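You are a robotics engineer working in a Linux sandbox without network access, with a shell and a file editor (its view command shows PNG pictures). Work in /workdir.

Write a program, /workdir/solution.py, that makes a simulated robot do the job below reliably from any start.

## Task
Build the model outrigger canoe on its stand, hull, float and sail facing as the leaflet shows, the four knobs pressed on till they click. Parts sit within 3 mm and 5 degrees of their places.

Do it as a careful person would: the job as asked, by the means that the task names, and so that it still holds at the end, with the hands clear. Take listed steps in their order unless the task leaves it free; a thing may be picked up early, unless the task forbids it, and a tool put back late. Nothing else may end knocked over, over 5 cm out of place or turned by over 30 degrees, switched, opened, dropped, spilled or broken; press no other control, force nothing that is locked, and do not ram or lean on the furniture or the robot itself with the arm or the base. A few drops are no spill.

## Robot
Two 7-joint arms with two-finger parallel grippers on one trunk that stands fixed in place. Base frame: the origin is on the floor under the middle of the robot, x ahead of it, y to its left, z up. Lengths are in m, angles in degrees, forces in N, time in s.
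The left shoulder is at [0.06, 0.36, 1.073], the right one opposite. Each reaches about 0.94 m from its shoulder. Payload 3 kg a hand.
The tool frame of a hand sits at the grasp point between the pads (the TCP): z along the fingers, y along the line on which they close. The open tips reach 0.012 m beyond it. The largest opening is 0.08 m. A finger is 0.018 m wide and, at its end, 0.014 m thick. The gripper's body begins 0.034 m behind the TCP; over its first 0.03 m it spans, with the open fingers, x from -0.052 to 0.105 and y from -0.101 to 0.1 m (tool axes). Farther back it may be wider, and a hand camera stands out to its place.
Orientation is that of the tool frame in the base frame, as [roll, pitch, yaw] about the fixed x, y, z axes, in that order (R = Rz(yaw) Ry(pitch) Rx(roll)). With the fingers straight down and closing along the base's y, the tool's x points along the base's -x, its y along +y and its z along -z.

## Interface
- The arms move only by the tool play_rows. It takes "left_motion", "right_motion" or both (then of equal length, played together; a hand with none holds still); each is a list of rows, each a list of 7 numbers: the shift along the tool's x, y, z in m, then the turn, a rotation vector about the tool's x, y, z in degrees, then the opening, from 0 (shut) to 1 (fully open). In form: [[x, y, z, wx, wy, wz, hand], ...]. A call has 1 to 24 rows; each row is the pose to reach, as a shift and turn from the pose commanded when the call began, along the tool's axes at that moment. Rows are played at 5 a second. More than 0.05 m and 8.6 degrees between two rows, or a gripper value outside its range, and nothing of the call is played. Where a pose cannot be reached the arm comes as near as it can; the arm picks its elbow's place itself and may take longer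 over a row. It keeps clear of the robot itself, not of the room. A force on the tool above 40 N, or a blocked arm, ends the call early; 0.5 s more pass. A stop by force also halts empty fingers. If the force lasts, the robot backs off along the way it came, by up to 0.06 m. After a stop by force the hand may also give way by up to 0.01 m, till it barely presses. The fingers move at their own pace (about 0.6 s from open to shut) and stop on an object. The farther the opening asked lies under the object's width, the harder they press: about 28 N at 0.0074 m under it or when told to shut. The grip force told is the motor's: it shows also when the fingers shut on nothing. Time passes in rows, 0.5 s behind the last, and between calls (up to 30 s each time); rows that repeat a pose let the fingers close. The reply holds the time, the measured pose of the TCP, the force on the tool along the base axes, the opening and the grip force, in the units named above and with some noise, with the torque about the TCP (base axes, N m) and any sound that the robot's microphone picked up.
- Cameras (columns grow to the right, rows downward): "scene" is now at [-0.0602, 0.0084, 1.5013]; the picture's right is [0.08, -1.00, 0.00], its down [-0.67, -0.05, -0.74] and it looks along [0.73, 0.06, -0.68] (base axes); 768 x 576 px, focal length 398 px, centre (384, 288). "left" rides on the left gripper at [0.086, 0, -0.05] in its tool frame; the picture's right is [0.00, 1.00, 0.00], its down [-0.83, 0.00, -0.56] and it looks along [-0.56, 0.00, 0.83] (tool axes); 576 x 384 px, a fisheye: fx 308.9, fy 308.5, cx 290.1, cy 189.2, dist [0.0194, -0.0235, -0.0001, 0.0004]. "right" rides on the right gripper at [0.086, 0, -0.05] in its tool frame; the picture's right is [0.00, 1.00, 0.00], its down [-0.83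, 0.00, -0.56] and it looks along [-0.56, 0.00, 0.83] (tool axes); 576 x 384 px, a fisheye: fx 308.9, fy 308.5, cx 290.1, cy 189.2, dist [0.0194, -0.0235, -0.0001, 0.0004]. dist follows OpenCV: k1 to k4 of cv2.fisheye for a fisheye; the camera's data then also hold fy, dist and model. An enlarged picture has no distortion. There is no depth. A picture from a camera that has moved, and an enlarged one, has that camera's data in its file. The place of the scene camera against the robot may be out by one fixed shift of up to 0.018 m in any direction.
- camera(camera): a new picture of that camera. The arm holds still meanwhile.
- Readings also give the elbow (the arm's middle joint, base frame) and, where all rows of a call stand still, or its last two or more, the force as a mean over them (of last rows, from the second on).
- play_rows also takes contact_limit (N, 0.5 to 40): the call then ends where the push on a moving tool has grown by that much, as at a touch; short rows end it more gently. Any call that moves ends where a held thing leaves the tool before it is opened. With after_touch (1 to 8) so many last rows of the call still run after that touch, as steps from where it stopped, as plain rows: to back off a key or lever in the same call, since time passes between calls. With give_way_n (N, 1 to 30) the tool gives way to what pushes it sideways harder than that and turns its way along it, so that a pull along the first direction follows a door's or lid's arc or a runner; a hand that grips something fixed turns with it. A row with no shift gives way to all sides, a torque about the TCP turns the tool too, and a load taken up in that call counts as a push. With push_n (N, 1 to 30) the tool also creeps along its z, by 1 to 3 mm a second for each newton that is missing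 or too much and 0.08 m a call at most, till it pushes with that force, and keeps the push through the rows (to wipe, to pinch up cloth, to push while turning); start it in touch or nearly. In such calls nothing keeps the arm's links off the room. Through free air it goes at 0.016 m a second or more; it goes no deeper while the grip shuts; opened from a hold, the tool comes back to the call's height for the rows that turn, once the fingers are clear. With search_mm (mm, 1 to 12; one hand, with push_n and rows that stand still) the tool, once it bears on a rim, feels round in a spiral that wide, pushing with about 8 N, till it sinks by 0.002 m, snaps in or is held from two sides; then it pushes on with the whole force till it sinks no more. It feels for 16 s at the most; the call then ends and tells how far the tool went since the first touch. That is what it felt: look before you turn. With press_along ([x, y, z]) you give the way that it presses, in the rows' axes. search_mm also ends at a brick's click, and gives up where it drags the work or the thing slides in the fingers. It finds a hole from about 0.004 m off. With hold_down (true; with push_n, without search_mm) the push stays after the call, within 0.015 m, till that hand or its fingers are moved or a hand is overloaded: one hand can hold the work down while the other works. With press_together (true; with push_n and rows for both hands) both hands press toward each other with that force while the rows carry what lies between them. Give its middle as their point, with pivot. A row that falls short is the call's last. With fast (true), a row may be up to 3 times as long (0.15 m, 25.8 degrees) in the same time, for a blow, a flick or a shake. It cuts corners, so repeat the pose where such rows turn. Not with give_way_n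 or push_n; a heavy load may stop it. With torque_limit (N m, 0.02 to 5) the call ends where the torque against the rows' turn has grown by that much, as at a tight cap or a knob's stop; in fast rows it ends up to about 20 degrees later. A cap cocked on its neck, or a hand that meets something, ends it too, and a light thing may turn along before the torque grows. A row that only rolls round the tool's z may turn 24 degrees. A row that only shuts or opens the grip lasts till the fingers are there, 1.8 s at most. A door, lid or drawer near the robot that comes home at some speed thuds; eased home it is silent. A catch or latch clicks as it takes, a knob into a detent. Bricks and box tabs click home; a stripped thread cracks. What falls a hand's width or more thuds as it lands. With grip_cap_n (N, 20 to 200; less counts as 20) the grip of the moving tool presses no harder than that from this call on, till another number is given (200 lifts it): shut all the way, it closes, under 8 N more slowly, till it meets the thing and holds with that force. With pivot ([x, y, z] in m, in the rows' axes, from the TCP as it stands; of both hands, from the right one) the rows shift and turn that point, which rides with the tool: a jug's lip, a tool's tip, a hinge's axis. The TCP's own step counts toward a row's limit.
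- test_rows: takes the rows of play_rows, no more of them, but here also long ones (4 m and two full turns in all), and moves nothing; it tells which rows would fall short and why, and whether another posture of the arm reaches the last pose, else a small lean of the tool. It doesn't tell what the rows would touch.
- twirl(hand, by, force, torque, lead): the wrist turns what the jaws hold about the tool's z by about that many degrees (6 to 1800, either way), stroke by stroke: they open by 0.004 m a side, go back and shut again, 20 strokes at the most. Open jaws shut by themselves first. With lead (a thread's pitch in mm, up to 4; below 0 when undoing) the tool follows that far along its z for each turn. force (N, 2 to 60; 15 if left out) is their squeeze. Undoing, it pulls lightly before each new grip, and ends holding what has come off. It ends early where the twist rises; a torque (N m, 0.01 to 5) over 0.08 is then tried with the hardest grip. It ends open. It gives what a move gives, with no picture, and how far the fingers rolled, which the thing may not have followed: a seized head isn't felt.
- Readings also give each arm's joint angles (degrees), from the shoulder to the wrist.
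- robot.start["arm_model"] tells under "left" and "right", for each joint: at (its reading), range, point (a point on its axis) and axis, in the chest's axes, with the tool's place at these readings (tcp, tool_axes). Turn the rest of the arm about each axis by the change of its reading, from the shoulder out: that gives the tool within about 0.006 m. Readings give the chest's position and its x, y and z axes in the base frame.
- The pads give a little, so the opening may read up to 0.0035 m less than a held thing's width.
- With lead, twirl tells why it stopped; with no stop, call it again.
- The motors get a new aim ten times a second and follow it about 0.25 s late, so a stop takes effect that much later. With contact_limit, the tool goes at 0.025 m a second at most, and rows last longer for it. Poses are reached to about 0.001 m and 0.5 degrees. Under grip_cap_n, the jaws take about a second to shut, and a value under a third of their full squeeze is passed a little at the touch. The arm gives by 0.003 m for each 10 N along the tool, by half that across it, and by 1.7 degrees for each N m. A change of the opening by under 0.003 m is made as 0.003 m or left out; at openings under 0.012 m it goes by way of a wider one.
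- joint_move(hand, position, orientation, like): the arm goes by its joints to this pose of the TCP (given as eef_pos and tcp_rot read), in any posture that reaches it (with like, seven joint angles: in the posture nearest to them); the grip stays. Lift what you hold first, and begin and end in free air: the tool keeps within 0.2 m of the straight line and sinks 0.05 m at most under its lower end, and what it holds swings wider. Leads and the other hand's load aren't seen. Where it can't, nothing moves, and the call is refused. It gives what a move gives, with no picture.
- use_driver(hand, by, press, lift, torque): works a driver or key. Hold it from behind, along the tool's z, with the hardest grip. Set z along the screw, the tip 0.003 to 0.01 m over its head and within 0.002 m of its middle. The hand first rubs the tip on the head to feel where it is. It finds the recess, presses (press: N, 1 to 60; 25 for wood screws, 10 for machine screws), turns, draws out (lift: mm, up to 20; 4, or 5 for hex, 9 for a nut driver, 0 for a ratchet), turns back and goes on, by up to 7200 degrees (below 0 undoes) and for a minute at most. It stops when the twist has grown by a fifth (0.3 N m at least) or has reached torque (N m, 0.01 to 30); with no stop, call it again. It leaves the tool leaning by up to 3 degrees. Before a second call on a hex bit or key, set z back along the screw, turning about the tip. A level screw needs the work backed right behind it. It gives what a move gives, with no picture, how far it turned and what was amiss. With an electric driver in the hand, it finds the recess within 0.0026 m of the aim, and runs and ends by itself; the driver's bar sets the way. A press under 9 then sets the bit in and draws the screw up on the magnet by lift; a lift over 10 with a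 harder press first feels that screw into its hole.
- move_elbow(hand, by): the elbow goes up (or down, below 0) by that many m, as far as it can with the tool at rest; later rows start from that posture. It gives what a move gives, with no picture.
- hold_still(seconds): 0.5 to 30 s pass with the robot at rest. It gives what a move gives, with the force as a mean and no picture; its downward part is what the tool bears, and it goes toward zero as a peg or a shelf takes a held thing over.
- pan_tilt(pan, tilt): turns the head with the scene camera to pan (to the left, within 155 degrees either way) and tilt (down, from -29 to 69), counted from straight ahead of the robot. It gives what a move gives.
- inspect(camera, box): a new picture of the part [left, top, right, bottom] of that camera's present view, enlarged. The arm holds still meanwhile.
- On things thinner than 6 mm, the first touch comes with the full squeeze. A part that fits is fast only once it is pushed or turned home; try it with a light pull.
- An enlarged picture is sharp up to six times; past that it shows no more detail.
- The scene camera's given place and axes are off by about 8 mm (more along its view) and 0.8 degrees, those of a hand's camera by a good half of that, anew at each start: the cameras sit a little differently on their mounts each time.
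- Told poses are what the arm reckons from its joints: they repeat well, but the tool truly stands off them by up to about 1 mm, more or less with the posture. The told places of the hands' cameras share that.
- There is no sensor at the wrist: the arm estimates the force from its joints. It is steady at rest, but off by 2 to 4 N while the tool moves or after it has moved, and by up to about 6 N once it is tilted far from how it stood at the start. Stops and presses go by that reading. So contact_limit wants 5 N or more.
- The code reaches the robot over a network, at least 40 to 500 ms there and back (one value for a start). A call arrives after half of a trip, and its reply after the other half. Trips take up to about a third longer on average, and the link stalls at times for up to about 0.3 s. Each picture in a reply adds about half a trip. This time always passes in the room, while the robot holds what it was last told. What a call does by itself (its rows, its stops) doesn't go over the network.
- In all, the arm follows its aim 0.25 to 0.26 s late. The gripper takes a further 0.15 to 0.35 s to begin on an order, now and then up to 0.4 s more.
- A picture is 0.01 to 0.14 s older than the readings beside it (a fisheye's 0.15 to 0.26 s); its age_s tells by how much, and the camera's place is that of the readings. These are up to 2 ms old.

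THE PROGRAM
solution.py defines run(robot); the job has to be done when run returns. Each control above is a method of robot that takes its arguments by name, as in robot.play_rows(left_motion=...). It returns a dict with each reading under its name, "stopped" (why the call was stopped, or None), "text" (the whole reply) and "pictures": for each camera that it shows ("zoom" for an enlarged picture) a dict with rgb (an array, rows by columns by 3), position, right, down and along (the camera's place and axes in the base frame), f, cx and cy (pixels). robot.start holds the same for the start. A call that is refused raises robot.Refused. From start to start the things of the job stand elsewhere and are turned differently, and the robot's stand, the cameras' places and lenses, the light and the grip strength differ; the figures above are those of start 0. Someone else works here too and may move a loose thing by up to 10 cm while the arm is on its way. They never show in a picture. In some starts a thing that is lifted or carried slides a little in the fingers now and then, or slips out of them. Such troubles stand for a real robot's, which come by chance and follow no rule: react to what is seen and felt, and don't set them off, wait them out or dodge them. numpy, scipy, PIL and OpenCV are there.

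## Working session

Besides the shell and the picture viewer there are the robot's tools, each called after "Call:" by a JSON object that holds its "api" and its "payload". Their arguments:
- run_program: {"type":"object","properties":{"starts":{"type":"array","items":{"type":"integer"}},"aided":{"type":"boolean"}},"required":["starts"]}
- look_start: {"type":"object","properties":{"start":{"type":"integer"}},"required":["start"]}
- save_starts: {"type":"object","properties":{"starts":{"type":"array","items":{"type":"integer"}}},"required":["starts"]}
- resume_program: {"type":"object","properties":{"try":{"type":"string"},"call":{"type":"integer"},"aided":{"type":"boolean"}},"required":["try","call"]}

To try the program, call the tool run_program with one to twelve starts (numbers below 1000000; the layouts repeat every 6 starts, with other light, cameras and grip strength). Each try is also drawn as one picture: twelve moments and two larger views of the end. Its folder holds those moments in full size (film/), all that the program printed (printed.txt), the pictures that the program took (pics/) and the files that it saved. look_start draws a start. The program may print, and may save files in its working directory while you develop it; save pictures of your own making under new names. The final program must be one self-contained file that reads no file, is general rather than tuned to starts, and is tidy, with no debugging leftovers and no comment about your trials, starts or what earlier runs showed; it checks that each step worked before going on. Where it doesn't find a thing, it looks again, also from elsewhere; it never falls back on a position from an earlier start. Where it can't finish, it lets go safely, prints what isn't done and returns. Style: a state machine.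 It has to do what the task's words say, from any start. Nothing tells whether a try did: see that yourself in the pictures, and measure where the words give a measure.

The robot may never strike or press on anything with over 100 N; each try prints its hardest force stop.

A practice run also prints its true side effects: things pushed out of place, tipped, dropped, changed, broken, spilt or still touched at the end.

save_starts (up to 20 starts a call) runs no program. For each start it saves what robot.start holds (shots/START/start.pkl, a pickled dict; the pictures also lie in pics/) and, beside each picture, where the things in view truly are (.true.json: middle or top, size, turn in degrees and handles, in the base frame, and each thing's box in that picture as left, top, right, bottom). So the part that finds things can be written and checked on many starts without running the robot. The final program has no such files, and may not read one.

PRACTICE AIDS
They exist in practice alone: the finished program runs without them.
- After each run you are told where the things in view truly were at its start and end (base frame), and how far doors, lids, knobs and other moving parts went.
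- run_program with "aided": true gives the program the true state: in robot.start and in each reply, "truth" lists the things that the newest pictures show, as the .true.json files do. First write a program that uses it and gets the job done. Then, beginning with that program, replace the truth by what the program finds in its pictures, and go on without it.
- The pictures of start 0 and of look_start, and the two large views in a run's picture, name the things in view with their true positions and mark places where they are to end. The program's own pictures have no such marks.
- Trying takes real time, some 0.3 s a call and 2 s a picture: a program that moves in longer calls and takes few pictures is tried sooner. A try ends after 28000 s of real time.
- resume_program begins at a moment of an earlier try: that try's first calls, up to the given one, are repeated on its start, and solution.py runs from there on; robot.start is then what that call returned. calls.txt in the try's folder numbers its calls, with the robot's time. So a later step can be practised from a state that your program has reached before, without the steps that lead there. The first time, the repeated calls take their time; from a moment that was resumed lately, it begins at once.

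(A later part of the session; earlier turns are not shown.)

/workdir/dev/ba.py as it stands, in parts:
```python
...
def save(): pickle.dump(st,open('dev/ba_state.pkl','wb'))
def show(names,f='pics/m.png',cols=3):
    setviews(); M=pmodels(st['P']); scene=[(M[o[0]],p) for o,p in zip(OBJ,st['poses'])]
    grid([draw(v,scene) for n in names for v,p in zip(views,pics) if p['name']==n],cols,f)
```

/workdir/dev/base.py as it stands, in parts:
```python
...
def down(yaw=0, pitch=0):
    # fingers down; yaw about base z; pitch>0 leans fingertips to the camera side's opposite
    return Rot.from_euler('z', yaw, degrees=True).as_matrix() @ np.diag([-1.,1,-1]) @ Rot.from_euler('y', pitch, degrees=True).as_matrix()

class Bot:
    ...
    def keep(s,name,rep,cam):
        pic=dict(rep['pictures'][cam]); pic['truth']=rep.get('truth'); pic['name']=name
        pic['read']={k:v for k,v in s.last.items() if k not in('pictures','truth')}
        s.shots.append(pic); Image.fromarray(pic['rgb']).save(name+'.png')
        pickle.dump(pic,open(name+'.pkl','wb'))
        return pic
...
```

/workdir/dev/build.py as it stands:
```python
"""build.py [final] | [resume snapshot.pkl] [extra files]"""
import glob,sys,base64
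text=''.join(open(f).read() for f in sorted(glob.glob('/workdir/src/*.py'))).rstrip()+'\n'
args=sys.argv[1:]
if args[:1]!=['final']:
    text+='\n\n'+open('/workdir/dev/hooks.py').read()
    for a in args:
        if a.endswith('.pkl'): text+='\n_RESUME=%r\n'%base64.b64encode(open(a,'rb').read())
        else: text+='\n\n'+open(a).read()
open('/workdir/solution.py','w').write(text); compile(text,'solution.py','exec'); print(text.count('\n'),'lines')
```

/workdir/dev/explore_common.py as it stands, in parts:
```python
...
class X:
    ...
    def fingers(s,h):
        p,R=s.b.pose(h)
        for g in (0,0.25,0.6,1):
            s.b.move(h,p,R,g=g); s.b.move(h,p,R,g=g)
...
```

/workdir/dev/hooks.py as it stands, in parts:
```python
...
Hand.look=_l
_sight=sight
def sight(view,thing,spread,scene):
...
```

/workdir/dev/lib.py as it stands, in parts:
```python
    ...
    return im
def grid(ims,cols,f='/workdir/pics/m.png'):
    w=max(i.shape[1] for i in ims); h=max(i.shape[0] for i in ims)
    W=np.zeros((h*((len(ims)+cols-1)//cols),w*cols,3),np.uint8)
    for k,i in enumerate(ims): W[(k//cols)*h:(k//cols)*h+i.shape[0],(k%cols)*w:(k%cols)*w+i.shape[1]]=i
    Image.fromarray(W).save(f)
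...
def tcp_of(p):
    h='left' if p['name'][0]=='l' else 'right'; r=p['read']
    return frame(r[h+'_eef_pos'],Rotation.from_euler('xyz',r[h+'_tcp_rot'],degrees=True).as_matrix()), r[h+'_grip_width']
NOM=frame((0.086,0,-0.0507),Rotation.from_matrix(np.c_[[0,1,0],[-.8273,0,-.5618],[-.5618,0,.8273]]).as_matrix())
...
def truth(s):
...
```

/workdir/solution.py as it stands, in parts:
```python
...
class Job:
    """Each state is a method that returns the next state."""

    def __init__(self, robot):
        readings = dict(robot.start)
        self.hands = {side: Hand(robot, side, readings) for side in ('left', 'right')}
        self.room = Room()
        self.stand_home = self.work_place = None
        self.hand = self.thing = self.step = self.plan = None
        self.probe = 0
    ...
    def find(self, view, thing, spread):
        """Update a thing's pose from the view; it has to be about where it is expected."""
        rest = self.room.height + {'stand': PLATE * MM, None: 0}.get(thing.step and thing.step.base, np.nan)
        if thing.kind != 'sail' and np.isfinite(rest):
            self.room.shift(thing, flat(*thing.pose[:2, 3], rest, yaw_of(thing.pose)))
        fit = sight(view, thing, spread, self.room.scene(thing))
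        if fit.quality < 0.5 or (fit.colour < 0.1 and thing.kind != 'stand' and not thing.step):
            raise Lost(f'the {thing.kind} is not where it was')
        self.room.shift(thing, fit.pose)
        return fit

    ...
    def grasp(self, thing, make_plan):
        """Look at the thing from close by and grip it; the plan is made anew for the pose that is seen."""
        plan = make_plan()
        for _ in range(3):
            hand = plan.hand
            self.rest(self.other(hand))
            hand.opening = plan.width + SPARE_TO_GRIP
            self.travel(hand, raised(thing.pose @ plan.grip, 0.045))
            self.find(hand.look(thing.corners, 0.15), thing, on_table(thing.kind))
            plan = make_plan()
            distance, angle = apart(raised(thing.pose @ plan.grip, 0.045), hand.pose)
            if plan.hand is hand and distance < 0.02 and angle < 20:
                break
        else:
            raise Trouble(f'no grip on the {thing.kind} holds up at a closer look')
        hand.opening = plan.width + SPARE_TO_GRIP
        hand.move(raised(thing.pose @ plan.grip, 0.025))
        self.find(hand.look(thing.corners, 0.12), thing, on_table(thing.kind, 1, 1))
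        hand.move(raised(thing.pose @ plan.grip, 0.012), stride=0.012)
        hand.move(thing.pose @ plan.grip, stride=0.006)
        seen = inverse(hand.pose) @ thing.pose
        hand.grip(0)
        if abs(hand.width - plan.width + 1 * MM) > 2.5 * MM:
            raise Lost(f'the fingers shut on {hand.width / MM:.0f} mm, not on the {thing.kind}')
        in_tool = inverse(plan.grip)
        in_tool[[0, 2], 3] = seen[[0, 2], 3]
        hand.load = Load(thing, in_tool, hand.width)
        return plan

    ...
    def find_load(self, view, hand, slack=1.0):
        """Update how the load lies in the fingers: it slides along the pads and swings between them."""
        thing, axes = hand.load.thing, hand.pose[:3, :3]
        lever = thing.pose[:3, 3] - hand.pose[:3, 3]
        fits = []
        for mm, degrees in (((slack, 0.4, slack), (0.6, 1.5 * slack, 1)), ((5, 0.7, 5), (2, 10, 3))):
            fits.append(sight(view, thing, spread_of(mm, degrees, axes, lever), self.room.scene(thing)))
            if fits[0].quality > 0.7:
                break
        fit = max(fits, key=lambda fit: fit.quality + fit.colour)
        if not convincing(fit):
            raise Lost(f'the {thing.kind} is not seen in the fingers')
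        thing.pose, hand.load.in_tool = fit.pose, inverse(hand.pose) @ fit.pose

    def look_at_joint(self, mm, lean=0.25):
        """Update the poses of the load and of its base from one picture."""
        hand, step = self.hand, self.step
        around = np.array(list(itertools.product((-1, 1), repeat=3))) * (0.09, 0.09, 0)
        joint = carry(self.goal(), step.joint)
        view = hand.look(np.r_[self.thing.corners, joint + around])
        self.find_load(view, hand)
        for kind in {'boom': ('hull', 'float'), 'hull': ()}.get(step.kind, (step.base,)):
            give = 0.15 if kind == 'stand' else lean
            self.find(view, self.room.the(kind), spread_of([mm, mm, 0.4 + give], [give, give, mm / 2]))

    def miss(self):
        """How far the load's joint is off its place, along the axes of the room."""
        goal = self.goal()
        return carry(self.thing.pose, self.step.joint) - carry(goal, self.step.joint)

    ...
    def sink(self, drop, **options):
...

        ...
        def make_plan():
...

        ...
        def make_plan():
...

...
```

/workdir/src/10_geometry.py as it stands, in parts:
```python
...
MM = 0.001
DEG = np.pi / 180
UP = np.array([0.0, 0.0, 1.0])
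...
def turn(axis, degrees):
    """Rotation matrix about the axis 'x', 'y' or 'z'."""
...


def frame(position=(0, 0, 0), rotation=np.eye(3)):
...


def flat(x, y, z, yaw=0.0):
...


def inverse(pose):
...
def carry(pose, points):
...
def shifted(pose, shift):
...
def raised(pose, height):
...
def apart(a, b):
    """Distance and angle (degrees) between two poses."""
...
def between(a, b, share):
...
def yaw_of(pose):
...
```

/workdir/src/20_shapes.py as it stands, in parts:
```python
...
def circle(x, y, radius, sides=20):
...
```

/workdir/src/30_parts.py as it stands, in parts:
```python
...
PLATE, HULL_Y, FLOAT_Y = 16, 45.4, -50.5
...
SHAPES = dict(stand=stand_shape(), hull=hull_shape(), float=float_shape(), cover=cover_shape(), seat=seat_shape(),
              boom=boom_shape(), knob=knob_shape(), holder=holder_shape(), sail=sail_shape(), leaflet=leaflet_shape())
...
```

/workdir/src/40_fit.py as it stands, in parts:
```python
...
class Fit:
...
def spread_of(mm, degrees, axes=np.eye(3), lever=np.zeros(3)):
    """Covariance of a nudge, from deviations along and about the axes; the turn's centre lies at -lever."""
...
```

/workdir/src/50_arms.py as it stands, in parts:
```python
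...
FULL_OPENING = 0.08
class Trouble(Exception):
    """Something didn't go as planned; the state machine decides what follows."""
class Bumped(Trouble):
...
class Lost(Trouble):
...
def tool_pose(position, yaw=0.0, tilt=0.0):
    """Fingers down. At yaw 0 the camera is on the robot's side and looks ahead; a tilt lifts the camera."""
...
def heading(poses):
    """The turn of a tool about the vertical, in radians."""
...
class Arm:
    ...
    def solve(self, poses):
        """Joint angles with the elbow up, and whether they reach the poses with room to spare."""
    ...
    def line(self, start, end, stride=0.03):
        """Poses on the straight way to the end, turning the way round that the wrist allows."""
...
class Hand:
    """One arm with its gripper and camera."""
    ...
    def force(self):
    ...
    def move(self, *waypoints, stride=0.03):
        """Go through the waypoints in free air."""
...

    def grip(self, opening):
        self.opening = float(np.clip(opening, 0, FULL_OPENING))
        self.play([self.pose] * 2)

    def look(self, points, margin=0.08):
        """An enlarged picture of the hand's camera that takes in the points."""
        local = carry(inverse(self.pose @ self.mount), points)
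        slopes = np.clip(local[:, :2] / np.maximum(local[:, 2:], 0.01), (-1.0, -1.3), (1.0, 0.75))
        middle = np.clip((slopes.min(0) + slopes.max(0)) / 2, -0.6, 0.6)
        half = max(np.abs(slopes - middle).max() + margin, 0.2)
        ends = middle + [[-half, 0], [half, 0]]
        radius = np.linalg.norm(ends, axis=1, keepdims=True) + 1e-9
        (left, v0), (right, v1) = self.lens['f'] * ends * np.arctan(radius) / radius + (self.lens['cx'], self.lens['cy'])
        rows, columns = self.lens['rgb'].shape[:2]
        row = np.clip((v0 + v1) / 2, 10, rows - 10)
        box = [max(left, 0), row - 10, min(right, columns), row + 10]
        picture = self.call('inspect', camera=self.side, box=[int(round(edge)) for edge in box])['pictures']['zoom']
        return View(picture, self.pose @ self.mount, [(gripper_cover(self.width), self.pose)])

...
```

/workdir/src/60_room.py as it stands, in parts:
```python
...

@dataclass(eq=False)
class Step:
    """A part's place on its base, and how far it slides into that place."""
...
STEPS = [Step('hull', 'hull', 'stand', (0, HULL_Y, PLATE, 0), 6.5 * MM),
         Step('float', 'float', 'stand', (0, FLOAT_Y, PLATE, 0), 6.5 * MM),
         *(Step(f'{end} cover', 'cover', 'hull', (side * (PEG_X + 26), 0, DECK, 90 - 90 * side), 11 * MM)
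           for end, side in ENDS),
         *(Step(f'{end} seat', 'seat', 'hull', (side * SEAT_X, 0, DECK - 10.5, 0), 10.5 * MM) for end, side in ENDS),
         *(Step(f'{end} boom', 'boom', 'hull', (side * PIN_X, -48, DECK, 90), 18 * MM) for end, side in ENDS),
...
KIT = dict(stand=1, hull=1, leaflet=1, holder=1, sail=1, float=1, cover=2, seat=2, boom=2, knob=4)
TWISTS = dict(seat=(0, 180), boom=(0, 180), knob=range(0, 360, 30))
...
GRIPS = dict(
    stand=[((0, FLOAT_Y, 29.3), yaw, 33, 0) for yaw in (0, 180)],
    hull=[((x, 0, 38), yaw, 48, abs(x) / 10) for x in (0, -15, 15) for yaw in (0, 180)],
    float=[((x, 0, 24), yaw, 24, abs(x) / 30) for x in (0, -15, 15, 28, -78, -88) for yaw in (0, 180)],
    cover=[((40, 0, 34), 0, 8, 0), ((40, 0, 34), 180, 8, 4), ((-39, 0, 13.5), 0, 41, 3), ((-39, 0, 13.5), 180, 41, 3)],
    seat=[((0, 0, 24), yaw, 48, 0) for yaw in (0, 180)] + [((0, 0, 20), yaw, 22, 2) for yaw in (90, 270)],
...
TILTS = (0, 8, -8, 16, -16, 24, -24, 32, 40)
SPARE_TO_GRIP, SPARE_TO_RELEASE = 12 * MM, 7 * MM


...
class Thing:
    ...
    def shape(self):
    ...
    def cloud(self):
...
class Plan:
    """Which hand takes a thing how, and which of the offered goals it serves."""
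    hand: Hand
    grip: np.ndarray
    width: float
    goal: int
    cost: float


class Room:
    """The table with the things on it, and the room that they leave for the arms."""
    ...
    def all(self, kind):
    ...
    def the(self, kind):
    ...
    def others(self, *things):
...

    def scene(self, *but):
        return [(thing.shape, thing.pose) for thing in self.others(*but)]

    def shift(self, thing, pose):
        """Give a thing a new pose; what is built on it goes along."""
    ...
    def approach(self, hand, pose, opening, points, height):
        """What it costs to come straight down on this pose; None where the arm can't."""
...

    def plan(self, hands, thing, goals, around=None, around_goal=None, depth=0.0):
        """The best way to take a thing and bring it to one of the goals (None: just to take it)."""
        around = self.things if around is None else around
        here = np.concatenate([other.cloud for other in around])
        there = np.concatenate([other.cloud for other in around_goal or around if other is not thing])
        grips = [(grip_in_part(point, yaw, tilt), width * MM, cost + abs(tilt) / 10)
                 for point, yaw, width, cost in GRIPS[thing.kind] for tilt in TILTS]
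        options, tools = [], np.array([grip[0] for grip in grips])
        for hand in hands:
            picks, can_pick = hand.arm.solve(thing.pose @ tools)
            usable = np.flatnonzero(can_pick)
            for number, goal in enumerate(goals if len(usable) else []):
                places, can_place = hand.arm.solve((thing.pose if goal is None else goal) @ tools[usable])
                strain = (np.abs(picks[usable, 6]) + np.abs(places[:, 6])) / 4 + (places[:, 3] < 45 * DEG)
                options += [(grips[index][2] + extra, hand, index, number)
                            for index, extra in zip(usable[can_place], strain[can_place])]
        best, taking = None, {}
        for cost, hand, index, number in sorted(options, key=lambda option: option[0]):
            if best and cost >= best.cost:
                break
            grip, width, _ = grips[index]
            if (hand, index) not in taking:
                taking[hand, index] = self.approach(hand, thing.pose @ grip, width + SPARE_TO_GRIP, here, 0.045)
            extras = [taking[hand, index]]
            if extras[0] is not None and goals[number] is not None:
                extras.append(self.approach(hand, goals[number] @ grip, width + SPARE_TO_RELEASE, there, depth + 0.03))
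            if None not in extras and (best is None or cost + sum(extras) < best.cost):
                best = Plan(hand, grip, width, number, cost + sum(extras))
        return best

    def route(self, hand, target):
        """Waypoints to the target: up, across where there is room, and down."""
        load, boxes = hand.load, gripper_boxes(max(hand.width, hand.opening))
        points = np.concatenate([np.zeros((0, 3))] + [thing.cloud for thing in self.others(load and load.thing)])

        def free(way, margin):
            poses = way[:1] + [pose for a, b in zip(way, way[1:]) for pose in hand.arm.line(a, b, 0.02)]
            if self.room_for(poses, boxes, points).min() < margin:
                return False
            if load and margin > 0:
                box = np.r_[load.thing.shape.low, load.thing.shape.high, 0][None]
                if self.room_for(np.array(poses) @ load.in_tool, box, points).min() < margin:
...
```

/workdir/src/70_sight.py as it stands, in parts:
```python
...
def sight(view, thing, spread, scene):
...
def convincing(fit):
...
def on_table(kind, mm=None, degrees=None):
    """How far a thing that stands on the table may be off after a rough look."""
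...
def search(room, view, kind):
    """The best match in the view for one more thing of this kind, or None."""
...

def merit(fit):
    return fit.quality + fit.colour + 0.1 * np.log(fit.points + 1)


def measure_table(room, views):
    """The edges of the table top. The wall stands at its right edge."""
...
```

```bash
cd /workdir; cp -r src dev/src_v1; python3 - <<'E'
import re
def sub(p,a,b,n=1):
    s=open(p).read(); assert s.count(a)>=1,(p,a); open(p,'w').write(s.replace(a,b) if n==0 else s.replace(a,b,n))
p='src/50_arms.py'
sub(p,"half = max(np.abs(slopes - middle).max() + margin, 0.2)","half = max(np.abs(slopes - middle).max() + margin, 0.16)")
sub(p,"""    def grip(self, opening):""","""    def sink(self, drop):
        \"\"\"Go straight down by small rows. Where something bars the way, ease off again; it returns what is left.\"\"\"
        target = raised(self.pose, -drop)
        if self.play(self.arm.line(self.pose, target, 2 * MM))['stopped']:
            raise Bumped(f'the {self.side} hand met something hard')
        return self.pose[2, 3] - target[2, 3]

    def hop(self, shift):
        \"\"\"Shift by a little hop, for the arm is most exact at the end of a move straight down.\"\"\"
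        target = shifted(self.pose, shift)
        self.play([raised(target, rise * MM) for rise in (4, 6, 6, 4, 2, 0)])

    def press(self, limit):
        \"\"\"Press down by steps till a click is heard or the force has reached the limit, then ease off.

        The arm bows outward under load, so each step also steers the fingertips back over the spot.
        \"\"\"
        spot, rest, pushed, clicked = self.pose[:2, 3], self.force[2], np.zeros(3), False
        while not clicked and self.force[2] - min(rest, 0) < limit and pushed[2] > -0.035:
            step = np.r_[0.8 * (spot - self.pose[:2, 3]), -2 * MM]
            reply = self.play([shifted(self.pose, step)])
            pushed += step
            clicked = any(sound in reply['text'] for sound in ('snap', 'click'))
            if reply['stopped']:
                return clicked
        self.play([shifted(self.pose, -pushed * share) for share in (0.2, 0.4, 0.6, 0.8, 1)])
        return clicked

    def grip(self, opening):""")
sub(p,"Go straight down by small rows. Where something bars the way, ease off again; it returns what is left.","Go straight down by small rows; it returns by how much the tool falls short.")
p='src/60_room.py'
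sub(p,'''    hand: Hand
    grip: np.ndarray
    width: float
    goal: int
    cost: float
''','''    hand: Hand
    grip: np.ndarray
    width: float
    goal: int
    cost: float
    choice: tuple
''')
sub(p,'''    def plan(self, hands, thing, goals, around=None, around_goal=None, depth=0.0):
        """The best way to take a thing and bring it to one of the goals (None: just to take it)."""
        around = self.things if around is None else around
        here = np.concatenate([other.cloud for other in around])
        there = np.concatenate([other.cloud for other in around_goal or around if other is not thing])
''','''    def plan(self, hands, thing, goals, depth=0.0, around=None, around_goal=None, keep=None):
        """The best way to take a thing to one of the goals (None: just to take it); keep is a plan to prefer."""
        around = self.others(thing) if around is None else around
        here, there = cloud_of(around + [thing]), cloud_of(around if around_goal is None else around_goal)
''')
sub(p,'''                options += [(grips[index][2] + extra, hand, index, number)
                            for index, extra in zip(usable[can_place], strain[can_place])]
''','''                for index, extra in zip(usable[can_place], strain[can_place]):
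                    kept = keep is not None and keep.choice == (hand.side, index, number)
                    options.append((grips[index][2] + extra - 20 * kept, hand, index, number))
''')
sub(p,"best = Plan(hand, grip, width, number, cost + sum(extras))","best = Plan(hand, grip, width, number, cost + sum(extras), (hand.side, index, number))")
sub(p,"points = np.concatenate([np.zeros((0, 3))] + [thing.cloud for thing in self.others(load and load.thing)])","points = cloud_of(self.others(load and load.thing))")
sub(p,'''@dataclass
class Load:''','''def cloud_of(things):
    return np.concatenate([np.zeros((0, 3))] + [thing.cloud for thing in things])


def canoe(stand, steps):
    """The stand at this pose with what these steps build on it."""
    bases = dict(stand=stand)
    for step in STEPS[:2]:
        bases[step.kind] = step.goal(bases)
    return [Thing('stand', stand)] + [Thing(step.kind, step.goal(bases), step) for step in steps]


@dataclass
class Load:''')
sub(p,'''    def scene(self, *but):''','''    def built(self):
        return [thing for thing in self.things if thing.step or thing.kind == 'stand']

    def loose(self):
        """The parts that are still to be fitted."""
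        return [thing for thing in self.others(*self.built()) if thing.kind in GRIPS]

    def scene(self, *but):''')
sub(p,'''    def route(self, hand, target):''','''    def free_places(self, thing, around):
        """Upright poses for a thing on the bare table: roomy, within easy reach and near by; the best first."""
        points = cloud_of(around)
        low, tall = (cKDTree(np.r_[points[points[:, 2] > self.height + z, :2], [(9, 9)]]) for z in (-1, 0.045))
        grid = itertools.product(np.arange(self.front + 0.05, 0.8, 0.025),
                                 np.arange(self.right + 0.14, self.left - 0.1, 0.025), range(0, 360, 45))
        poses = np.array([flat(x, y, self.height, yaw) for x, y, yaw in grid])
        outline = thing.shape.cloud[::max(1, len(thing.shape.cloud) // 60)]
        marks = (outline @ poses[:, :3, :3].transpose(0, 2, 1) + poses[:, None, :3, 3])[..., :2]
        gap, headroom = (tree.query(marks, distance_upper_bound=cap)[0].min(1).clip(0, cap)
                         for tree, cap in ((low, 0.045), (tall, 0.11)))
        scores = gap + 0.3 * headroom - 0.1 * np.linalg.norm(poses[:, :2, 3] - thing.pose[:2, 3], axis=1)
        scores -= 0.1 * np.abs(poses[:, 0, 3] - 0.66) + 0.005 * np.abs(poses[:, 0, 0] * poses[:, 1, 0])
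        usable = np.flatnonzero((gap > 0.015) & (marks[..., 0].min(1) > self.front + 0.02))
        return list(poses[usable[np.argsort(-scores[usable])]])

    def route(self, hand, target):''')
E
cat > src/80_job.py <<'E'
# --------------------------------------------------------- the state machine

REST = dict(left=(0.42, 0.42, 1.05), right=(0.42, -0.33, 1.05))
LOOKOUTS = [dict(left=(0.55, 0.29, 1.12), right=(0.53, -0.16, 1.13)),
            dict(left=(0.66, 0.42, 1.1), right=(0.62, -0.02, 1.12)),
            dict(left=(0.62, 0.12, 1.1), right=(0.6, -0.34, 1.12))]
HALVES = dict(left=(-0.12, 0.62), right=(-0.52, 0.25))
HOVER, ENTRY = 2.5 * MM, 4 * MM
TIGHT = ('cover', 'seat', 'sail')
PROBES = [(0, 0), (0, 0), (1, 0), (-1, 0), (0, 1), (0, -1), (2, 0), (-2, 0)]
PRESS_LIMIT = 35
MOST_TROUBLES = 8


def say(*words):
    print(*words, flush=True)


class Job:
    """Each state is a method that returns the next state."""

    def __init__(self, robot):
        readings = dict(robot.start)
        self.hands = {side: Hand(robot, side, readings) for side in ('left', 'right')}
        self.room = Room()
        self.stand_home = self.work_place = None
        self.hand = self.thing = self.step = self.plan = self.spare_place = None
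        self.probe = self.troubles = 0

    def run(self):
        state = self.calibrate
        while state:
            try:
                state = state()
            except Trouble as trouble:
                say('Trouble:', trouble)
                self.troubles += 1
                state = self.recover if self.troubles < MOST_TROUBLES else self.give_up

    # ---- moving

    def other(self, hand):
        return self.hands['left' if hand.side == 'right' else 'right']

    def travel(self, hand, target):
        hand.move(*self.room.route(hand, target), stride=0.02 if hand.load else 0.04)

    def rest(self, hand):
        if not hand.load and apart(hand.pose, tool_pose(REST[hand.side]))[0] > 0.02:
            self.travel(hand, tool_pose(REST[hand.side]))

    def grasp(self, thing, make_plan):
        """Look at the thing from close by and grip it; the plan is checked anew for the pose that is seen."""
        plan = make_plan(None)
        for _ in range(3):
            if plan is None:
                break
            hand = plan.hand
            self.rest(self.other(hand))
            hand.opening = plan.width + spare_to_grip(thing.kind)
            self.travel(hand, raised(thing.pose @ plan.grip, 0.045))
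            self.find(hand.look(thing.corners, 0.15), thing, on_table(thing.kind))
            former, plan = plan, make_plan(plan)
            if plan and plan.choice == former.choice:
                return self.close_in(thing, plan)
        raise Trouble(f'no grip on the {thing.kind} holds up at a closer look')

    def close_in(self, thing, plan):
        hand = plan.hand
        hand.move(raised(thing.pose @ plan.grip, 0.025))
        self.find(hand.look(thing.corners, 0.12), thing, on_table(thing.kind, 1, 1))
        hand.move(raised(thing.pose @ plan.grip, 0.012), stride=0.012)
        hand.move(thing.pose @ plan.grip, stride=0.006)
        seen = inverse(hand.pose) @ thing.pose
        hand.grip(0)
        if abs(hand.width - plan.width + 1 * MM) > 2.5 * MM:
            raise Lost(f'the fingers shut on {hand.width / MM:.0f} mm, not on the {thing.kind}')
        in_tool = inverse(plan.grip)
        in_tool[[0, 2], 3] = seen[[0, 2], 3]
        hand.load = Load(thing, in_tool, hand.width)
        self.plan = plan
        return hand

    def lift(self, hand):
        """Draw the load up along its own axis, and see how it hangs in the fingers."""
        thing = hand.load.thing
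        hand.move(shifted(hand.pose, thing.pose[:3, 2] * 0.04 if thing.kind == 'sail' else UP * 0.02), stride=0.008)
        self.find_load(hand.look(thing.corners, 0.2), hand)

    def release(self, hand, rise):
        kind, hand.load = hand.load.thing.kind, None
        hand.grip(hand.width + MM + spare_to_release(kind))
        hand.move(raised(hand.pose, rise), stride=0.01)

    # ---- looking

    def find(self, view, thing, spread):
        """Update a thing's pose from the view; it has to be about where it is expected."""
        if thing.kind == 'stand' or (thing.step and thing.step.base == 'stand'):
            rest = self.room.height + PLATE * MM * (thing.kind != 'stand')
            self.room.shift(thing, flat(*thing.pose[:2, 3], rest, yaw_of(thing.pose)))
        fit = sight(view, thing, spread, self.room.scene(thing))
        if fit.quality < 0.5 or (fit.colour < 0.1 and thing not in self.room.built()):
            raise Lost(f'the {thing.kind} is not where it was')
        self.room.shift(thing, fit.pose)
        return fit

    def find_load(self, view, hand):
        """Update how the load lies in the fingers: it slides along the pads and swings between them."""
        thing, axes = hand.load.thing, hand.pose[:3, :3]
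        lever = thing.pose[:3, 3] - hand.pose[:3, 3]
        fits = []
        for mm, degrees in (((1, 0.4, 1), (0.6, 1.5, 1)), ((5, 0.7, 5), (2, 10, 3))):
            fits.append(sight(view, thing, spread_of(mm, degrees, axes, lever), self.room.scene(thing)))
            if fits[0].quality > 0.7:
                break
        fit = max(fits, key=lambda fit: fit.quality + fit.colour)
        if not convincing(fit):
            raise Lost(f'the {thing.kind} is not seen in the fingers')
        thing.pose, hand.load.in_tool = fit.pose, inverse(hand.pose) @ fit.pose

    def look_at_joint(self, mm, lean=0.25):
        """Update the poses of the load and of its base from one picture."""
        hand, step = self.hand, self.step
        around = np.array(list(itertools.product((-1, 1), repeat=3))) * (0.09, 0.09, 0)
        joint = carry(self.goal(), step.joint)
        if step.kind == 'sail':
            return self.look_at_foot(joint + UP * step.depth, mm)
        view = hand.look(np.r_[self.thing.corners, joint + around])
        self.find_load(view, hand)
        for kind in {'boom': ('hull', 'float'), 'hull': ()}.get(step.kind, (step.base,)):
            give = 0.15 if kind == 'stand' else lean
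            self.find(view, self.room.the(kind), spread_of([mm, mm, 0.4 + give], [give, give, mm / 2]))

    def look_at_foot(self, hole, mm):
        """The mast's foot hangs far below the camera, so it takes a much enlarged picture."""
        hand, sail, hull = self.hand, self.thing, self.room.the('hull')
        view = hand.look([hole, sail.pose[:3, 3]], 0.16)
        self.find(view, hull, on_table('hull', mm, 0.2))
        spread = spread_of(0.2, (0.3 * mm, 0.3 * mm, 0.5), lever=sail.pose[:3, 3] - hand.pose[:3, 3])
        fit = sight(view, sail, spread, self.room.scene(sail))
        if not convincing(fit):
            raise Lost('the foot of the mast is not seen')
        sail.pose, hand.load.in_tool = fit.pose, inverse(hand.pose) @ fit.pose

    # ---- planning

    def bases(self):
        return {kind: self.room.the(kind).pose for kind in ('stand', 'hull', 'float') if self.room.all(kind)}

    def goal(self):
        return self.step.goal(self.bases(), TWISTS.get(self.step.kind, (0,))[self.plan.goal])

    def miss(self):
        """How far the load's joint is off its place, along the axes of the room."""
        return carry(self.thing.pose, self.step.joint) - carry(self.goal(), self.step.joint)

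    def stand_is_far(self):
        return len(self.room.built()) == 1 and apart(self.room.the('stand').pose, self.work_place)[0] > 0.025

    def track(self):
        """The stand all along its way to the work place, and the whole canoe there."""
        stand = self.room.the('stand').pose
        if not self.stand_is_far():
            return canoe(stand, STEPS)
        way = [Thing('stand', between(stand, self.work_place, share)) for share in (0, 0.3, 0.6)]
        return way + canoe(self.work_place, STEPS)

    def plan_step(self, thing, step, without=(), keep=None):
        """A plan for the step with this thing, among the things as they will stand when its turn comes."""
        room, hands, earlier = self.room, list(self.hands.values()), STEPS[:STEPS.index(step)]
        built = room.built()
        if self.stand_is_far() or step is not self.step:
            built = canoe(self.work_place if self.stand_is_far() else room.the('stand').pose, earlier)
        gone = {other.kind for other in earlier + [step]} if step is not self.step else ()
        rest = [other for other in room.others(thing, *room.built(), *without) if other.kind not in gone]
        bases = {other.kind: other.pose for other in built}
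        goals = [step.goal(bases, twist) for twist in TWISTS.get(step.kind, (0,))]
        if step.kind == 'hull' and self.stand_is_far():
            return room.plan([self.hands['right']], thing, goals, step.depth, room.built() + rest, built + rest, keep)
        return room.plan(hands, thing, goals, step.depth, built + rest, keep=keep)

    def next_step_for(self, thing):
        done = [other.step for other in self.room.things]
        return next(step for step in STEPS if step.kind == thing.kind and step not in done)

    def find_spare_place(self, thing):
        """A free place to which the thing can be taken, and from which it can be fitted."""
        room, hands = self.room, list(self.hands.values())
        if room.plan(hands, thing, [None]) is None:
            return None
        for place in room.free_places(thing, room.others(thing) + self.track())[:60]:
            if room.plan(hands, thing, [place]):
                if self.plan_step(Thing(thing.kind, place), self.next_step_for(thing), [thing]):
                    return place
        return None

    def in_the_way(self, thing):
        """Whether the stand would run into the thing, or the canoe would shut it in."""
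        gap = cKDTree(cloud_of(self.track())).query(thing.cloud, distance_upper_bound=0.15)[0].min()
        return gap < 0.012 or (gap < 0.15 and self.plan_step(thing, self.next_step_for(thing)) is None)

    # ---- states

    def calibrate(self):
        for side, hand in self.hands.items():
            hand.move(tool_pose(LOOKOUTS[0][side]), stride=0.04)
            hand.calibrate()
        return self.survey

    def survey(self):
        """Find all things that aren't built in, from further lookouts where some are missing."""
        room = self.room
        kept = room.all('leaflet') + (room.built() if len(room.built()) > 1 else [])
        for number in range(len(LOOKOUTS)):
            views = []
            for side, hand in self.hands.items():
                hand.opening = 0.0
                self.travel(hand, tool_pose(LOOKOUTS[number][side], tilt=-18))
                hand.grip(0)
                views.append(hand.look([(x, y, room.height) for x in (0.5, 1.0) for y in HALVES[side]], 0))
            if room.front is None:
                measure_table(room, views)
            if number == 0:
                room.things = kept
            take_stock(room, views)
            if len(room.things) == sum(KIT.values()):
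                break
        if self.stand_home is None:
            self.stand_home = room.the('stand').pose
            self.work_place = flat(room.front + 0.1, self.stand_home[1, 3] - 0.025, room.height, -90)
        return self.choose

    def choose(self):
        """The next step in the leaflet's order, and the part for it; first, though, what has to be set aside."""
        room = self.room
        done = [thing.step for thing in room.things]
        self.step = next((step for step in STEPS if step not in done), None)
        if self.step is None:
            return self.return_stand
        parts = [thing for thing in room.loose() if thing.kind == self.step.kind]
        if not parts:
            raise Lost(f'no {self.step.kind} is in sight')
        if self.step.kind == 'hull':
            for thing in room.loose():
                if thing.kind != 'hull' and self.in_the_way(thing):
                    self.thing, self.spare_place = thing, self.find_spare_place(thing)
                    if self.spare_place is not None:
                        return self.pick_aside
        plans = [(self.plan_step(thing, self.step), thing) for thing in parts]
        if any(plan for plan, _ in plans):
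            self.thing = min((pair for pair in plans if pair[0]), key=lambda pair: pair[0].cost)[1]
            return self.pick
        neighbours = [other for other in room.loose() if other not in parts and other.kind != 'sail'
                      and any(self.plan_step(thing, self.step, [other]) for thing in parts)]
        for thing in parts + neighbours:
            self.thing, self.spare_place = thing, self.find_spare_place(thing)
            if self.spare_place is not None:
                return self.pick_aside
        raise Trouble(f'no grip serves the {self.step.name}')

    def pick_aside(self):
        hands = list(self.hands.values())
        self.hand = self.grasp(self.thing, lambda keep: self.room.plan(hands, self.thing, [self.spare_place], keep=keep))
        self.lift(self.hand)
        return self.put_down

    def put_down(self):
        """Set the load down on the table: at the spare place, or at any other that the hand can serve."""
        room, hand, thing = self.room, self.hand, self.thing
        points, opening = cloud_of(room.others(thing)), hand.width + spare_to_release(thing.kind)
        places = [] if self.spare_place is None else [self.spare_place]
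        places += room.free_places(thing, room.others(thing) + self.track() * (thing.kind != 'hull'))[:400]
        self.spare_place = None
        place = next((place for place in places if room.approach(
            hand, raised(place, MM) @ inverse(hand.load.in_tool), opening, points, 0.03) is not None), None)
        if place is None:
            raise Trouble(f'there is no free place for the {thing.kind}')
        self.travel(hand, raised(place, 0.015) @ inverse(hand.load.in_tool))
        self.find_load(hand.look(thing.corners, 0.2), hand)
        hand.move(raised(place, 0.006) @ inverse(hand.load.in_tool), stride=0.006)
        hand.sink(thing.pose[2, 3] - place[2, 3])
        self.release(hand, 0.04)
        thing.pose = place
        self.find(hand.look(thing.corners, 0.15), thing, on_table(thing.kind))
        return self.survey if self.troubles else self.choose

    def pick(self):
        self.spare_place = None
        self.hand = self.grasp(self.thing, lambda keep: self.plan_step(self.thing, self.step, keep=keep))
        self.lift(self.hand)
        return self.draw_stand if self.stand_is_far() else self.bring

    def draw_stand(self):
        """The far cradle is out of reach: while one hand holds the hull aside, the other slides the stand near."""
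        room, hand, stand, plan = self.room, self.other(self.hand), self.room.the('stand'), self.plan
        points, in_tool = cloud_of(room.others(self.thing)), self.hand.load.in_tool
        asides = [flat(room.front + x, self.work_place[1, 3] - 0.36, room.height + z, -90) @ inverse(in_tool)
                  for z in (0.035, 0.07) for x in (0.08, 0.04, 0)]
        self.travel(self.hand, max(asides, key=lambda pose: room.approach(
            self.hand, pose, self.hand.width, points, 0.03) is not None))
        self.grasp(stand, lambda keep: room.plan([hand], stand, [self.work_place], keep=keep))
        self.plan = plan
        target = self.work_place @ inverse(hand.load.in_tool)
        hand.move(raised(target, hand.pose[2, 3] - target[2, 3]), stride=0.01)
        self.release(hand, 0.1)
        self.find(hand.look(stand.corners), stand, on_table('stand'))
        self.rest(hand)
        return self.bring

    def bring(self):
        hand, step = self.hand, self.step
        if step.kind == 'hull':
            stand, sightings = self.room.the('stand'), []
            for side in (-0.17, 0.08):
                self.travel(hand, self.goal() @ flat(0.02, side, 0.09) @ inverse(hand.load.in_tool))
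                sightings.append(self.find(hand.look(stand.corners), stand, spread_of([2, 2, 0.5], [0.15, 0.15, 1])))
            stand.pose = between(sightings[0].pose, sightings[1].pose, 0.5)
        self.travel(hand, raised(self.goal(), step.depth + 0.02) @ inverse(hand.load.in_tool))
        if step.kind == 'sail':
            self.find_load(hand.look(self.thing.corners), hand)
        self.look_at_joint(2.5)
        self.probe = 0
        return self.align

    def align(self):
        """Hold the part just over its place, square to it."""
        hand, height = self.hand, self.step.depth + HOVER
        for _ in range(3):
            hand.move(raised(self.goal(), height + 3 * MM) @ inverse(hand.load.in_tool), stride=0.006)
            self.look_at_joint(0.8)
            distance, angle = apart(self.thing.pose, raised(self.goal(), height + 3 * MM))
            if distance < 2 * MM and angle < 0.7:
                break
        play = (0.4 if self.step.kind in TIGHT else 1) * MM
        aim = turn('z', heading(hand.pose) / DEG) @ np.r_[np.array(PROBES[self.probe]) * (play + 0.2 * MM), height]
        for gain in (1, 0.8, 0.6, 0.6, 0.6, 0.6, 0.6, 0.6):
            hand.hop((aim - self.miss()) * (gain, gain, 1))
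            if np.linalg.norm((self.miss() - aim)[:2]) < 0.6 * play:
                break
        return self.enter

    def enter(self):
        """Lower the part a little way in; where it stays on the rim, try again close by."""
        hand, step = self.hand, self.step
        short = hand.sink(self.miss()[2] - (step.depth - ENTRY) * (step.base != 'stand'))
        self.look_at_joint(0.8, 1.5)
        if self.miss()[2] < step.depth - 2.8 * MM and short < 2.5 * MM:
            return self.seat
        hand.move(raised(hand.pose, 0.008 + max(short, 0)), stride=0.004)
        self.probe += 1
        if self.probe == len(PROBES):
            raise Trouble(f'the {step.name} does not go in')
        self.look_at_joint(1.5)
        return self.align

    def seat(self):
        hand, knob = self.hand, self.step.kind == 'knob'
        short = hand.sink(self.miss()[2] - (2 if knob else 0.5) * MM)
        if short > 1.5 * MM:
            hand.move(raised(hand.pose, short - MM), stride=0.004)
        self.release(hand, 0.02 if knob else 0.04)
        return self.press if knob else self.check

    def press(self):
        """A knob would slide in the pads, so it is pressed home with the shut fingertips."""
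        hand, knob = self.hand, self.thing
        hand.grip(0)
        knob.pose = raised(self.goal(), 1.5 * MM)
        self.find(hand.look(knob.corners, 0.3), knob, spread_of([1.5, 1.5, 0.3], 1))
        top = carry(self.goal(), (0, 0, knob.shape.high[2]))
        hand.move(tool_pose(top + UP * 0.0175, heading(hand.pose) / DEG), stride=0.004)
        if not hand.press(PRESS_LIMIT):
            raise Trouble(f'the {self.step.name} did not click')
        hand.move(raised(hand.pose, 0.03), stride=0.01)
        return self.check

    def check(self):
        """See that the part sits in its place; one that doesn't counts as loose again."""
        thing, step = self.thing, self.step
        thing.pose = self.goal()
        view = self.hand.look(thing.corners, 0.3)
        if step.base != 'stand':
            self.find(view, self.room.the(step.base), on_table('hull', 1, 0.5))
        thing.pose = self.goal()
        self.find(view, thing, spread_of([1, 1, 2], [2, 2, 1]))
        distance, angle = apart(thing.pose, self.goal())
        if distance > 3.5 * MM or angle > 3.5:
            say(f'The {step.name} is {distance / MM:.1f} mm and {angle:.1f} degrees off its place.')
            self.troubles += 1
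            return self.choose if self.troubles < MOST_TROUBLES else self.give_up
        if step.base != 'stand':
            thing.pose = self.goal()
        thing.step, self.troubles = step, 0
        return self.choose

    def return_stand(self):
        """Slide the stand back to where it stood, with two fingertips against its near edge."""
        room, stand = self.room, self.room.the('stand')
        points, way = cKDTree(cloud_of(room.others(*room.built()))), []
        for share in np.linspace(0, 1, 31):
            pose = between(stand.pose, self.stand_home, share)
            if points.query(cloud_of(canoe(pose, STEPS)), distance_upper_bound=0.02)[0].min() < 0.01:
                break
            way.append(pose)
        pusher = tool_pose((0, -0.094, 0.0175), -90, 30)
        behind = stand.pose @ flat(0, -0.01, 0) @ pusher
        hand = next((hand for hand in self.hands.values() if way and room.approach(
            hand, behind, FULL_OPENING, cloud_of(room.others(*room.built())), 0.05) is not None
            and hand.arm.solve(np.array(way) @ pusher)[1].all()), None)
        if hand is None:
            say('The stand stays near the robot: there is no free way back.')
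            return self.finish
        self.rest(self.other(hand))
        hand.opening = FULL_OPENING
        self.travel(hand, shifted(behind, 0.06 * -behind[:3, 2]))
        hand.move(behind, stride=0.01)
        hand.move(stand.pose @ pusher, stride=0.003)
        hand.move(way[-1] @ pusher, stride=0.005)
        room.shift(stand, way[-1])
        hand.move(way[-1] @ flat(0, -0.03, 0.01) @ pusher, shifted(way[-1] @ pusher, (-0.1, 0, 0.12)), stride=0.01)
        self.find(hand.look(stand.corners), stand, on_table('stand', 10, 4))
        return self.finish

    def finish(self):
        for hand in self.hands.values():
            self.rest(hand)
        say('The canoe is built.')
        return None

    def recover(self):
        """Free the hands, put down what is still held, and look at the table anew."""
        for hand in self.hands.values():
            load = hand.load
            if load and (hand.width < load.width - 5 * MM or load.thing.kind == 'stand'):
                if load.thing.kind != 'stand':
                    self.room.things.remove(load.thing)
                hand.load = None
            if not hand.load and hand.opening == 0 and hand.width > 2 * MM:
                hand.grip(hand.width + 0.008)
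            if hand.pose[2, 3] < 1.0:
                hand.move(raised(hand.pose, 0.05), stride=0.01)
        return self.put_down if self.hand and self.hand.load else self.survey

    def give_up(self):
        done = [thing.step for thing in self.room.things]
        say('Not done:', ', '.join(step.name for step in STEPS if step not in done))
        return None


def run(robot):
    Job(robot).run()
E
python3 - <<'E'
def sub(p,a,b):
    s=open(p).read(); assert s.count(a)>=1,(p,a); open(p,'w').write(s.replace(a,b,1))
p='/workdir/src/60_room.py'
sub(p,"SPARE_TO_GRIP, SPARE_TO_RELEASE = 12 * MM, 7 * MM\n","""

def spare_to_grip(kind):
    return (20 if kind == 'sail' else 12) * MM


def spare_to_release(kind):
    return (20 if kind == 'sail' else 7) * MM
""")
sub(p,"""                taking[hand, index] = self.approach(hand, thing.pose @ grip, width + SPARE_TO_GRIP, here, 0.045)
""","""                opening = width + spare_to_grip(thing.kind)
                taking[hand, index] = self.approach(hand, thing.pose @ grip, opening, here, 0.045)
""")
sub(p,"""                extras.append(self.approach(hand, goals[number] @ grip, width + SPARE_TO_RELEASE, there, depth + 0.03))
""","""                opening = width + spare_to_release(thing.kind)
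                extras.append(self.approach(hand, goals[number] @ grip, opening, there, depth + 0.03))
""")
p='/workdir/src/70_sight.py'
sub(p,"def merit(fit):",'''def take_stock(room, views):
    """Add to the room what it lacks of the kit and the views show."""
    for kind, count in KIT.items():
        while len(room.all(kind)) < count:
            fits = [fit for fit in (search(room, view, kind) for view in views) if fit]
            if not fits:
                break
            room.things.append(Thing(kind, max(fits, key=merit).pose))


def merit(fit):''')
E
sed -i 's/^sight=sight$//' dev/hooks.py; python3 dev/build.py
```

```text
1783 lines
```

```bash
cd /workdir; cat > dev/sim.py <<'E'
"""sim.py first last [v]: planning-only runs on real (0-5) and jittered (>=100) layouts"""
exec(open('/workdir/dev/lib.py').read())
snap=load('/workdir/runs/023_start0/s0214_pick.pkl')
RANGES=dict(stand=[(812,88,-90,22,18,13)],hull=[(648,57,-90,32,32,11)],holder=[(808,-250,180,35,40,30)],float=[(865,272,0,90,10,6)],
 cover=[(850,350,180,85,15,35),(810,455,0,90,18,40)],seat=[(660,335,-90,65,45,35),(740,385,-90,90,60,40)],boom=[(815,-92,0,60,28,12),(820,-155,0,45,18,10)],
 knob=[(640,-200,0,65,60,180),(660,-220,0,65,70,180),(690,-140,0,80,85,180),(730,-220,0,80,80,180)])
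def layout(s):
    if s<100:
        T=dict(); L=[Thing(k,p) for k,p in truth(s)]
        sail=[t for t in L if t.kind=='sail'][0]
        if not any(t.kind=='holder' for t in L):
            sail.pose=flat(0.861-0.059*.99,-0.255+0.009,0.7475,171); L.append(Thing('holder',raised(sail.pose,-0.0075)))
        if not any(t.kind=='leaflet' for t in L): L.append(Thing('leaflet',flat(1.045,0.025,0.74,-90)))
        return L
    r=np.random.default_rng(s)
    L=[Thing('leaflet',flat(1.045,0.025,0.74,-90))]
    for k,rs in RANGES.items():
        for x,y,a,dx,dy,da in rs:
            for n in range(300):
                u=r.uniform(-1,1,3); p=flat((x+u[0]*dx)*MM,(y+u[1]*dy)*MM,0.74,a+u[2]*da)@frame(-SHAPES[k].middle*[1,1,0])
                new=[Thing(k,p)]+([Thing('sail',raised(p,0.0075))] if k=='holder' else [])
                if cKDTree(cloud_of([t for t in L if t.kind!='sail'])[:,:2]).query(new[0].cloud[:,:2])[0].min()>(0.018 if k not in('stand',) else 0.002): break
            else: return layout(s+100000)
            L+=new
    if s>=1000:  # somebody moves a thing
        for n in range(300):
            t=L[r.integers(len(L))]
            if t.kind in('leaflet','stand','holder','sail'): continue
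            a=r.uniform(0,6.28); d=r.uniform(0.03,0.1); p=shifted(t.pose,(d*np.cos(a),d*np.sin(a),0)); c=Thing(t.kind,p).cloud
            if c[:,0].min()>0.54 and cKDTree(cloud_of([o for o in L if o is not t and o.kind!='sail'])[:,:2]).query(c[:,:2])[0].min()>0.015: t.pose=p; break
    return L
class Robot:
    class Refused(Exception): pass
    def __init__(s): s.start=dict(snap['start'],pictures=snap['lens'],**snap['readings'])
def setpose(h,p):
    h.readings[h.side+'_eef_pos']=p[:3,3]; h.readings[h.side+'_tcp_rot']=Rotation.from_matrix(p[:3,:3]).as_euler('xyz',degrees=True)
    if h.load: h.load.thing.pose=p@h.load.in_tool
def play(self,poses,**o):
    if not self.arm.solve(np.array(poses))[1].all(): J.notes.append('IK!'+J.trace[-1])
    setpose(self,poses[-1]); w=self.opening
    if w==0 and self.load: w=self.load.width
    elif w==0 and getattr(J,'closing',None): w=J.closing-0.001; J.closing=None
    self.readings[self.side+'_grip_width']=w
    return dict(stopped=None,text='snap')
Hand.play=play; Hand.look=lambda *a,**k:None; Hand.calibrate=lambda s:None
Job.find=lambda s,v,t,sp:Fit(t.pose,sp); Job.find_load=Job.look_at_joint=lambda *a,**k:None
_ci=Job.close_in
def ci(s,t,p): s.closing=p.width; s.trace.append(f'[{p.hand.side[0]}{p.choice[1]//len(TILTS)}/{TILTS[p.choice[1]%len(TILTS)]}]'); return _ci(s,t,p)
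Job.close_in=ci
def measure_table(room,views): room.front,room.right,room.left=0.525,-0.535,0.69
def take_stock(room,views): room.things+=[t for t in J.world if t not in room.things]
def say(*w): J.notes.append(' '.join(map(str,w)))
_src=[n for n,f in vars(Job).items() if callable(f)]
def _wrap(n):
    f=getattr(Job,n)
    def w(s):
        if n in('pick','pick_aside','drag','recover','return_stand'): s.trace.append(n.replace('pick','p')+':'+(s.thing.kind if s.thing else ''))
        if n=='recover': s.troubles+=4
        return f(s)
    setattr(Job,n,w)
for n in _src[_src.index('calibrate'):]: _wrap(n)
def plot(L,f='/workdir/pics/m.png'):
    im=np.full((500,1100,3),255,np.uint8)
    for t in L:
        for p in t.cloud: cv2.circle(im,(int((0.55-p[1])*1000),int((1.0-p[0])*1000)),1,(int(min(255,(p[2]-.74)*2500)),100,0 if not t.step else 255),-1)
    Image.fromarray(im).save(f)
if __name__=='__main__':
  for s in range(int(sys.argv[1]),int(sys.argv[2])+1):
    J=Job(Robot()); J.world=layout(s); J.notes=[]; J.trace=['']; t0=time.time()
    for side,h in J.hands.items(): setpose(h,tool_pose(REST[side]))
    J.run(); ok='The canoe is built.' in J.notes
    print(s,'OK' if ok else 'FAIL',round(time.time()-t0),[n[:60] for n in dict.fromkeys(J.notes) if n!='The canoe is built.'],' '.join(J.trace) if len(sys.argv)>3 else [t for t in J.trace if t.startswith(('p_a','drag'))],flush=True)
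    if not ok and len(sys.argv)>3: plot(J.room.things)
E
export OMP_NUM_THREADS=1; (python3 dev/sim.py 0 2 v > /tmp/o1 2>&1 &) ; python3 dev/sim.py 3 5 v; sleep 20; cat /tmp/o1
```

```text
3 OK 63 []  p:hull [r1/0] [l0/0] p:float [l2/0] p:cover [l0/0] p:cover [l0/0] p:seat [l1/0] p:seat [l0/0] p:boom [r8/0] p:boom [r6/-16] p:knob [r6/0] p:knob [r6/0] p:knob [r4/24] p:knob [l2/32] p:sail [r7/0] return_stand:sail
4 OK 65 []  p_aside:boom [r10/0] p:hull [r1/0] [l0/0] p:float [l2/0] p:cover [l0/-8] p:cover [l0/8] p:seat [l0/0] p:seat [l0/0] p:boom [r10/0] p:boom [r2/0] p:knob [r6/0] p:knob [r8/0] p:knob [r10/-16] p:knob [r9/-16] p:sail [r5/0] return_stand:sail
5 OK 46 []  p:hull [r1/0] [l0/0] p:float [l2/0] p:cover [l0/0] p:cover [l0/0] p:seat [l0/0] p:seat [l0/0] p:boom [r11/0] p:boom [r8/-8] p:knob [r7/0] p:knob [r5/0] p:knob [r8/0] p:knob [r4/-8] p:sail [r6/0] return_stand:sail
0 OK 55 []  p:hull [r1/0] [l0/0] p:float [l2/0] p:cover [l0/0] p:cover [l0/-8] p:seat [l0/0] p:seat [l1/0] p:boom [r11/0] p:boom [r0/0] p:knob [r8/0] p:knob [r6/0] p:knob [r9/0] p:knob [r6/8] p:sail [r7/0] return_stand:sail
1 OK 66 []  p_aside:knob [r10/0] p:hull [r1/0] [l0/0] p:float [l2/0] p:cover [l0/0] p:cover [l0/0] p:seat [l1/0] p:seat [l1/0] p:boom [r12/0] p:boom [r1/0] p:knob [r6/0] p:knob [r8/0] p:knob [r9/0] p:knob [r3/24] p:sail [r7/0] return_stand:sail
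2 OK 60 []  p_aside:float [l11/8] p_aside:knob [r0/16] p:hull [r1/0] [l0/0] p:float [l2/0] p:cover [l0/0] p:cover [l3/8] p:seat [l0/0] p:seat [l1/8] p:boom [r10/0] p:boom [r0/-16] p:knob [r6/0] p:knob [r0/0] p:knob [r6/0] p:knob [r8/0] p:sail [r6/0] return_stand:sail
```

```bash
cd /workdir; python3 dev/build.py
```

```text
1783 lines
```

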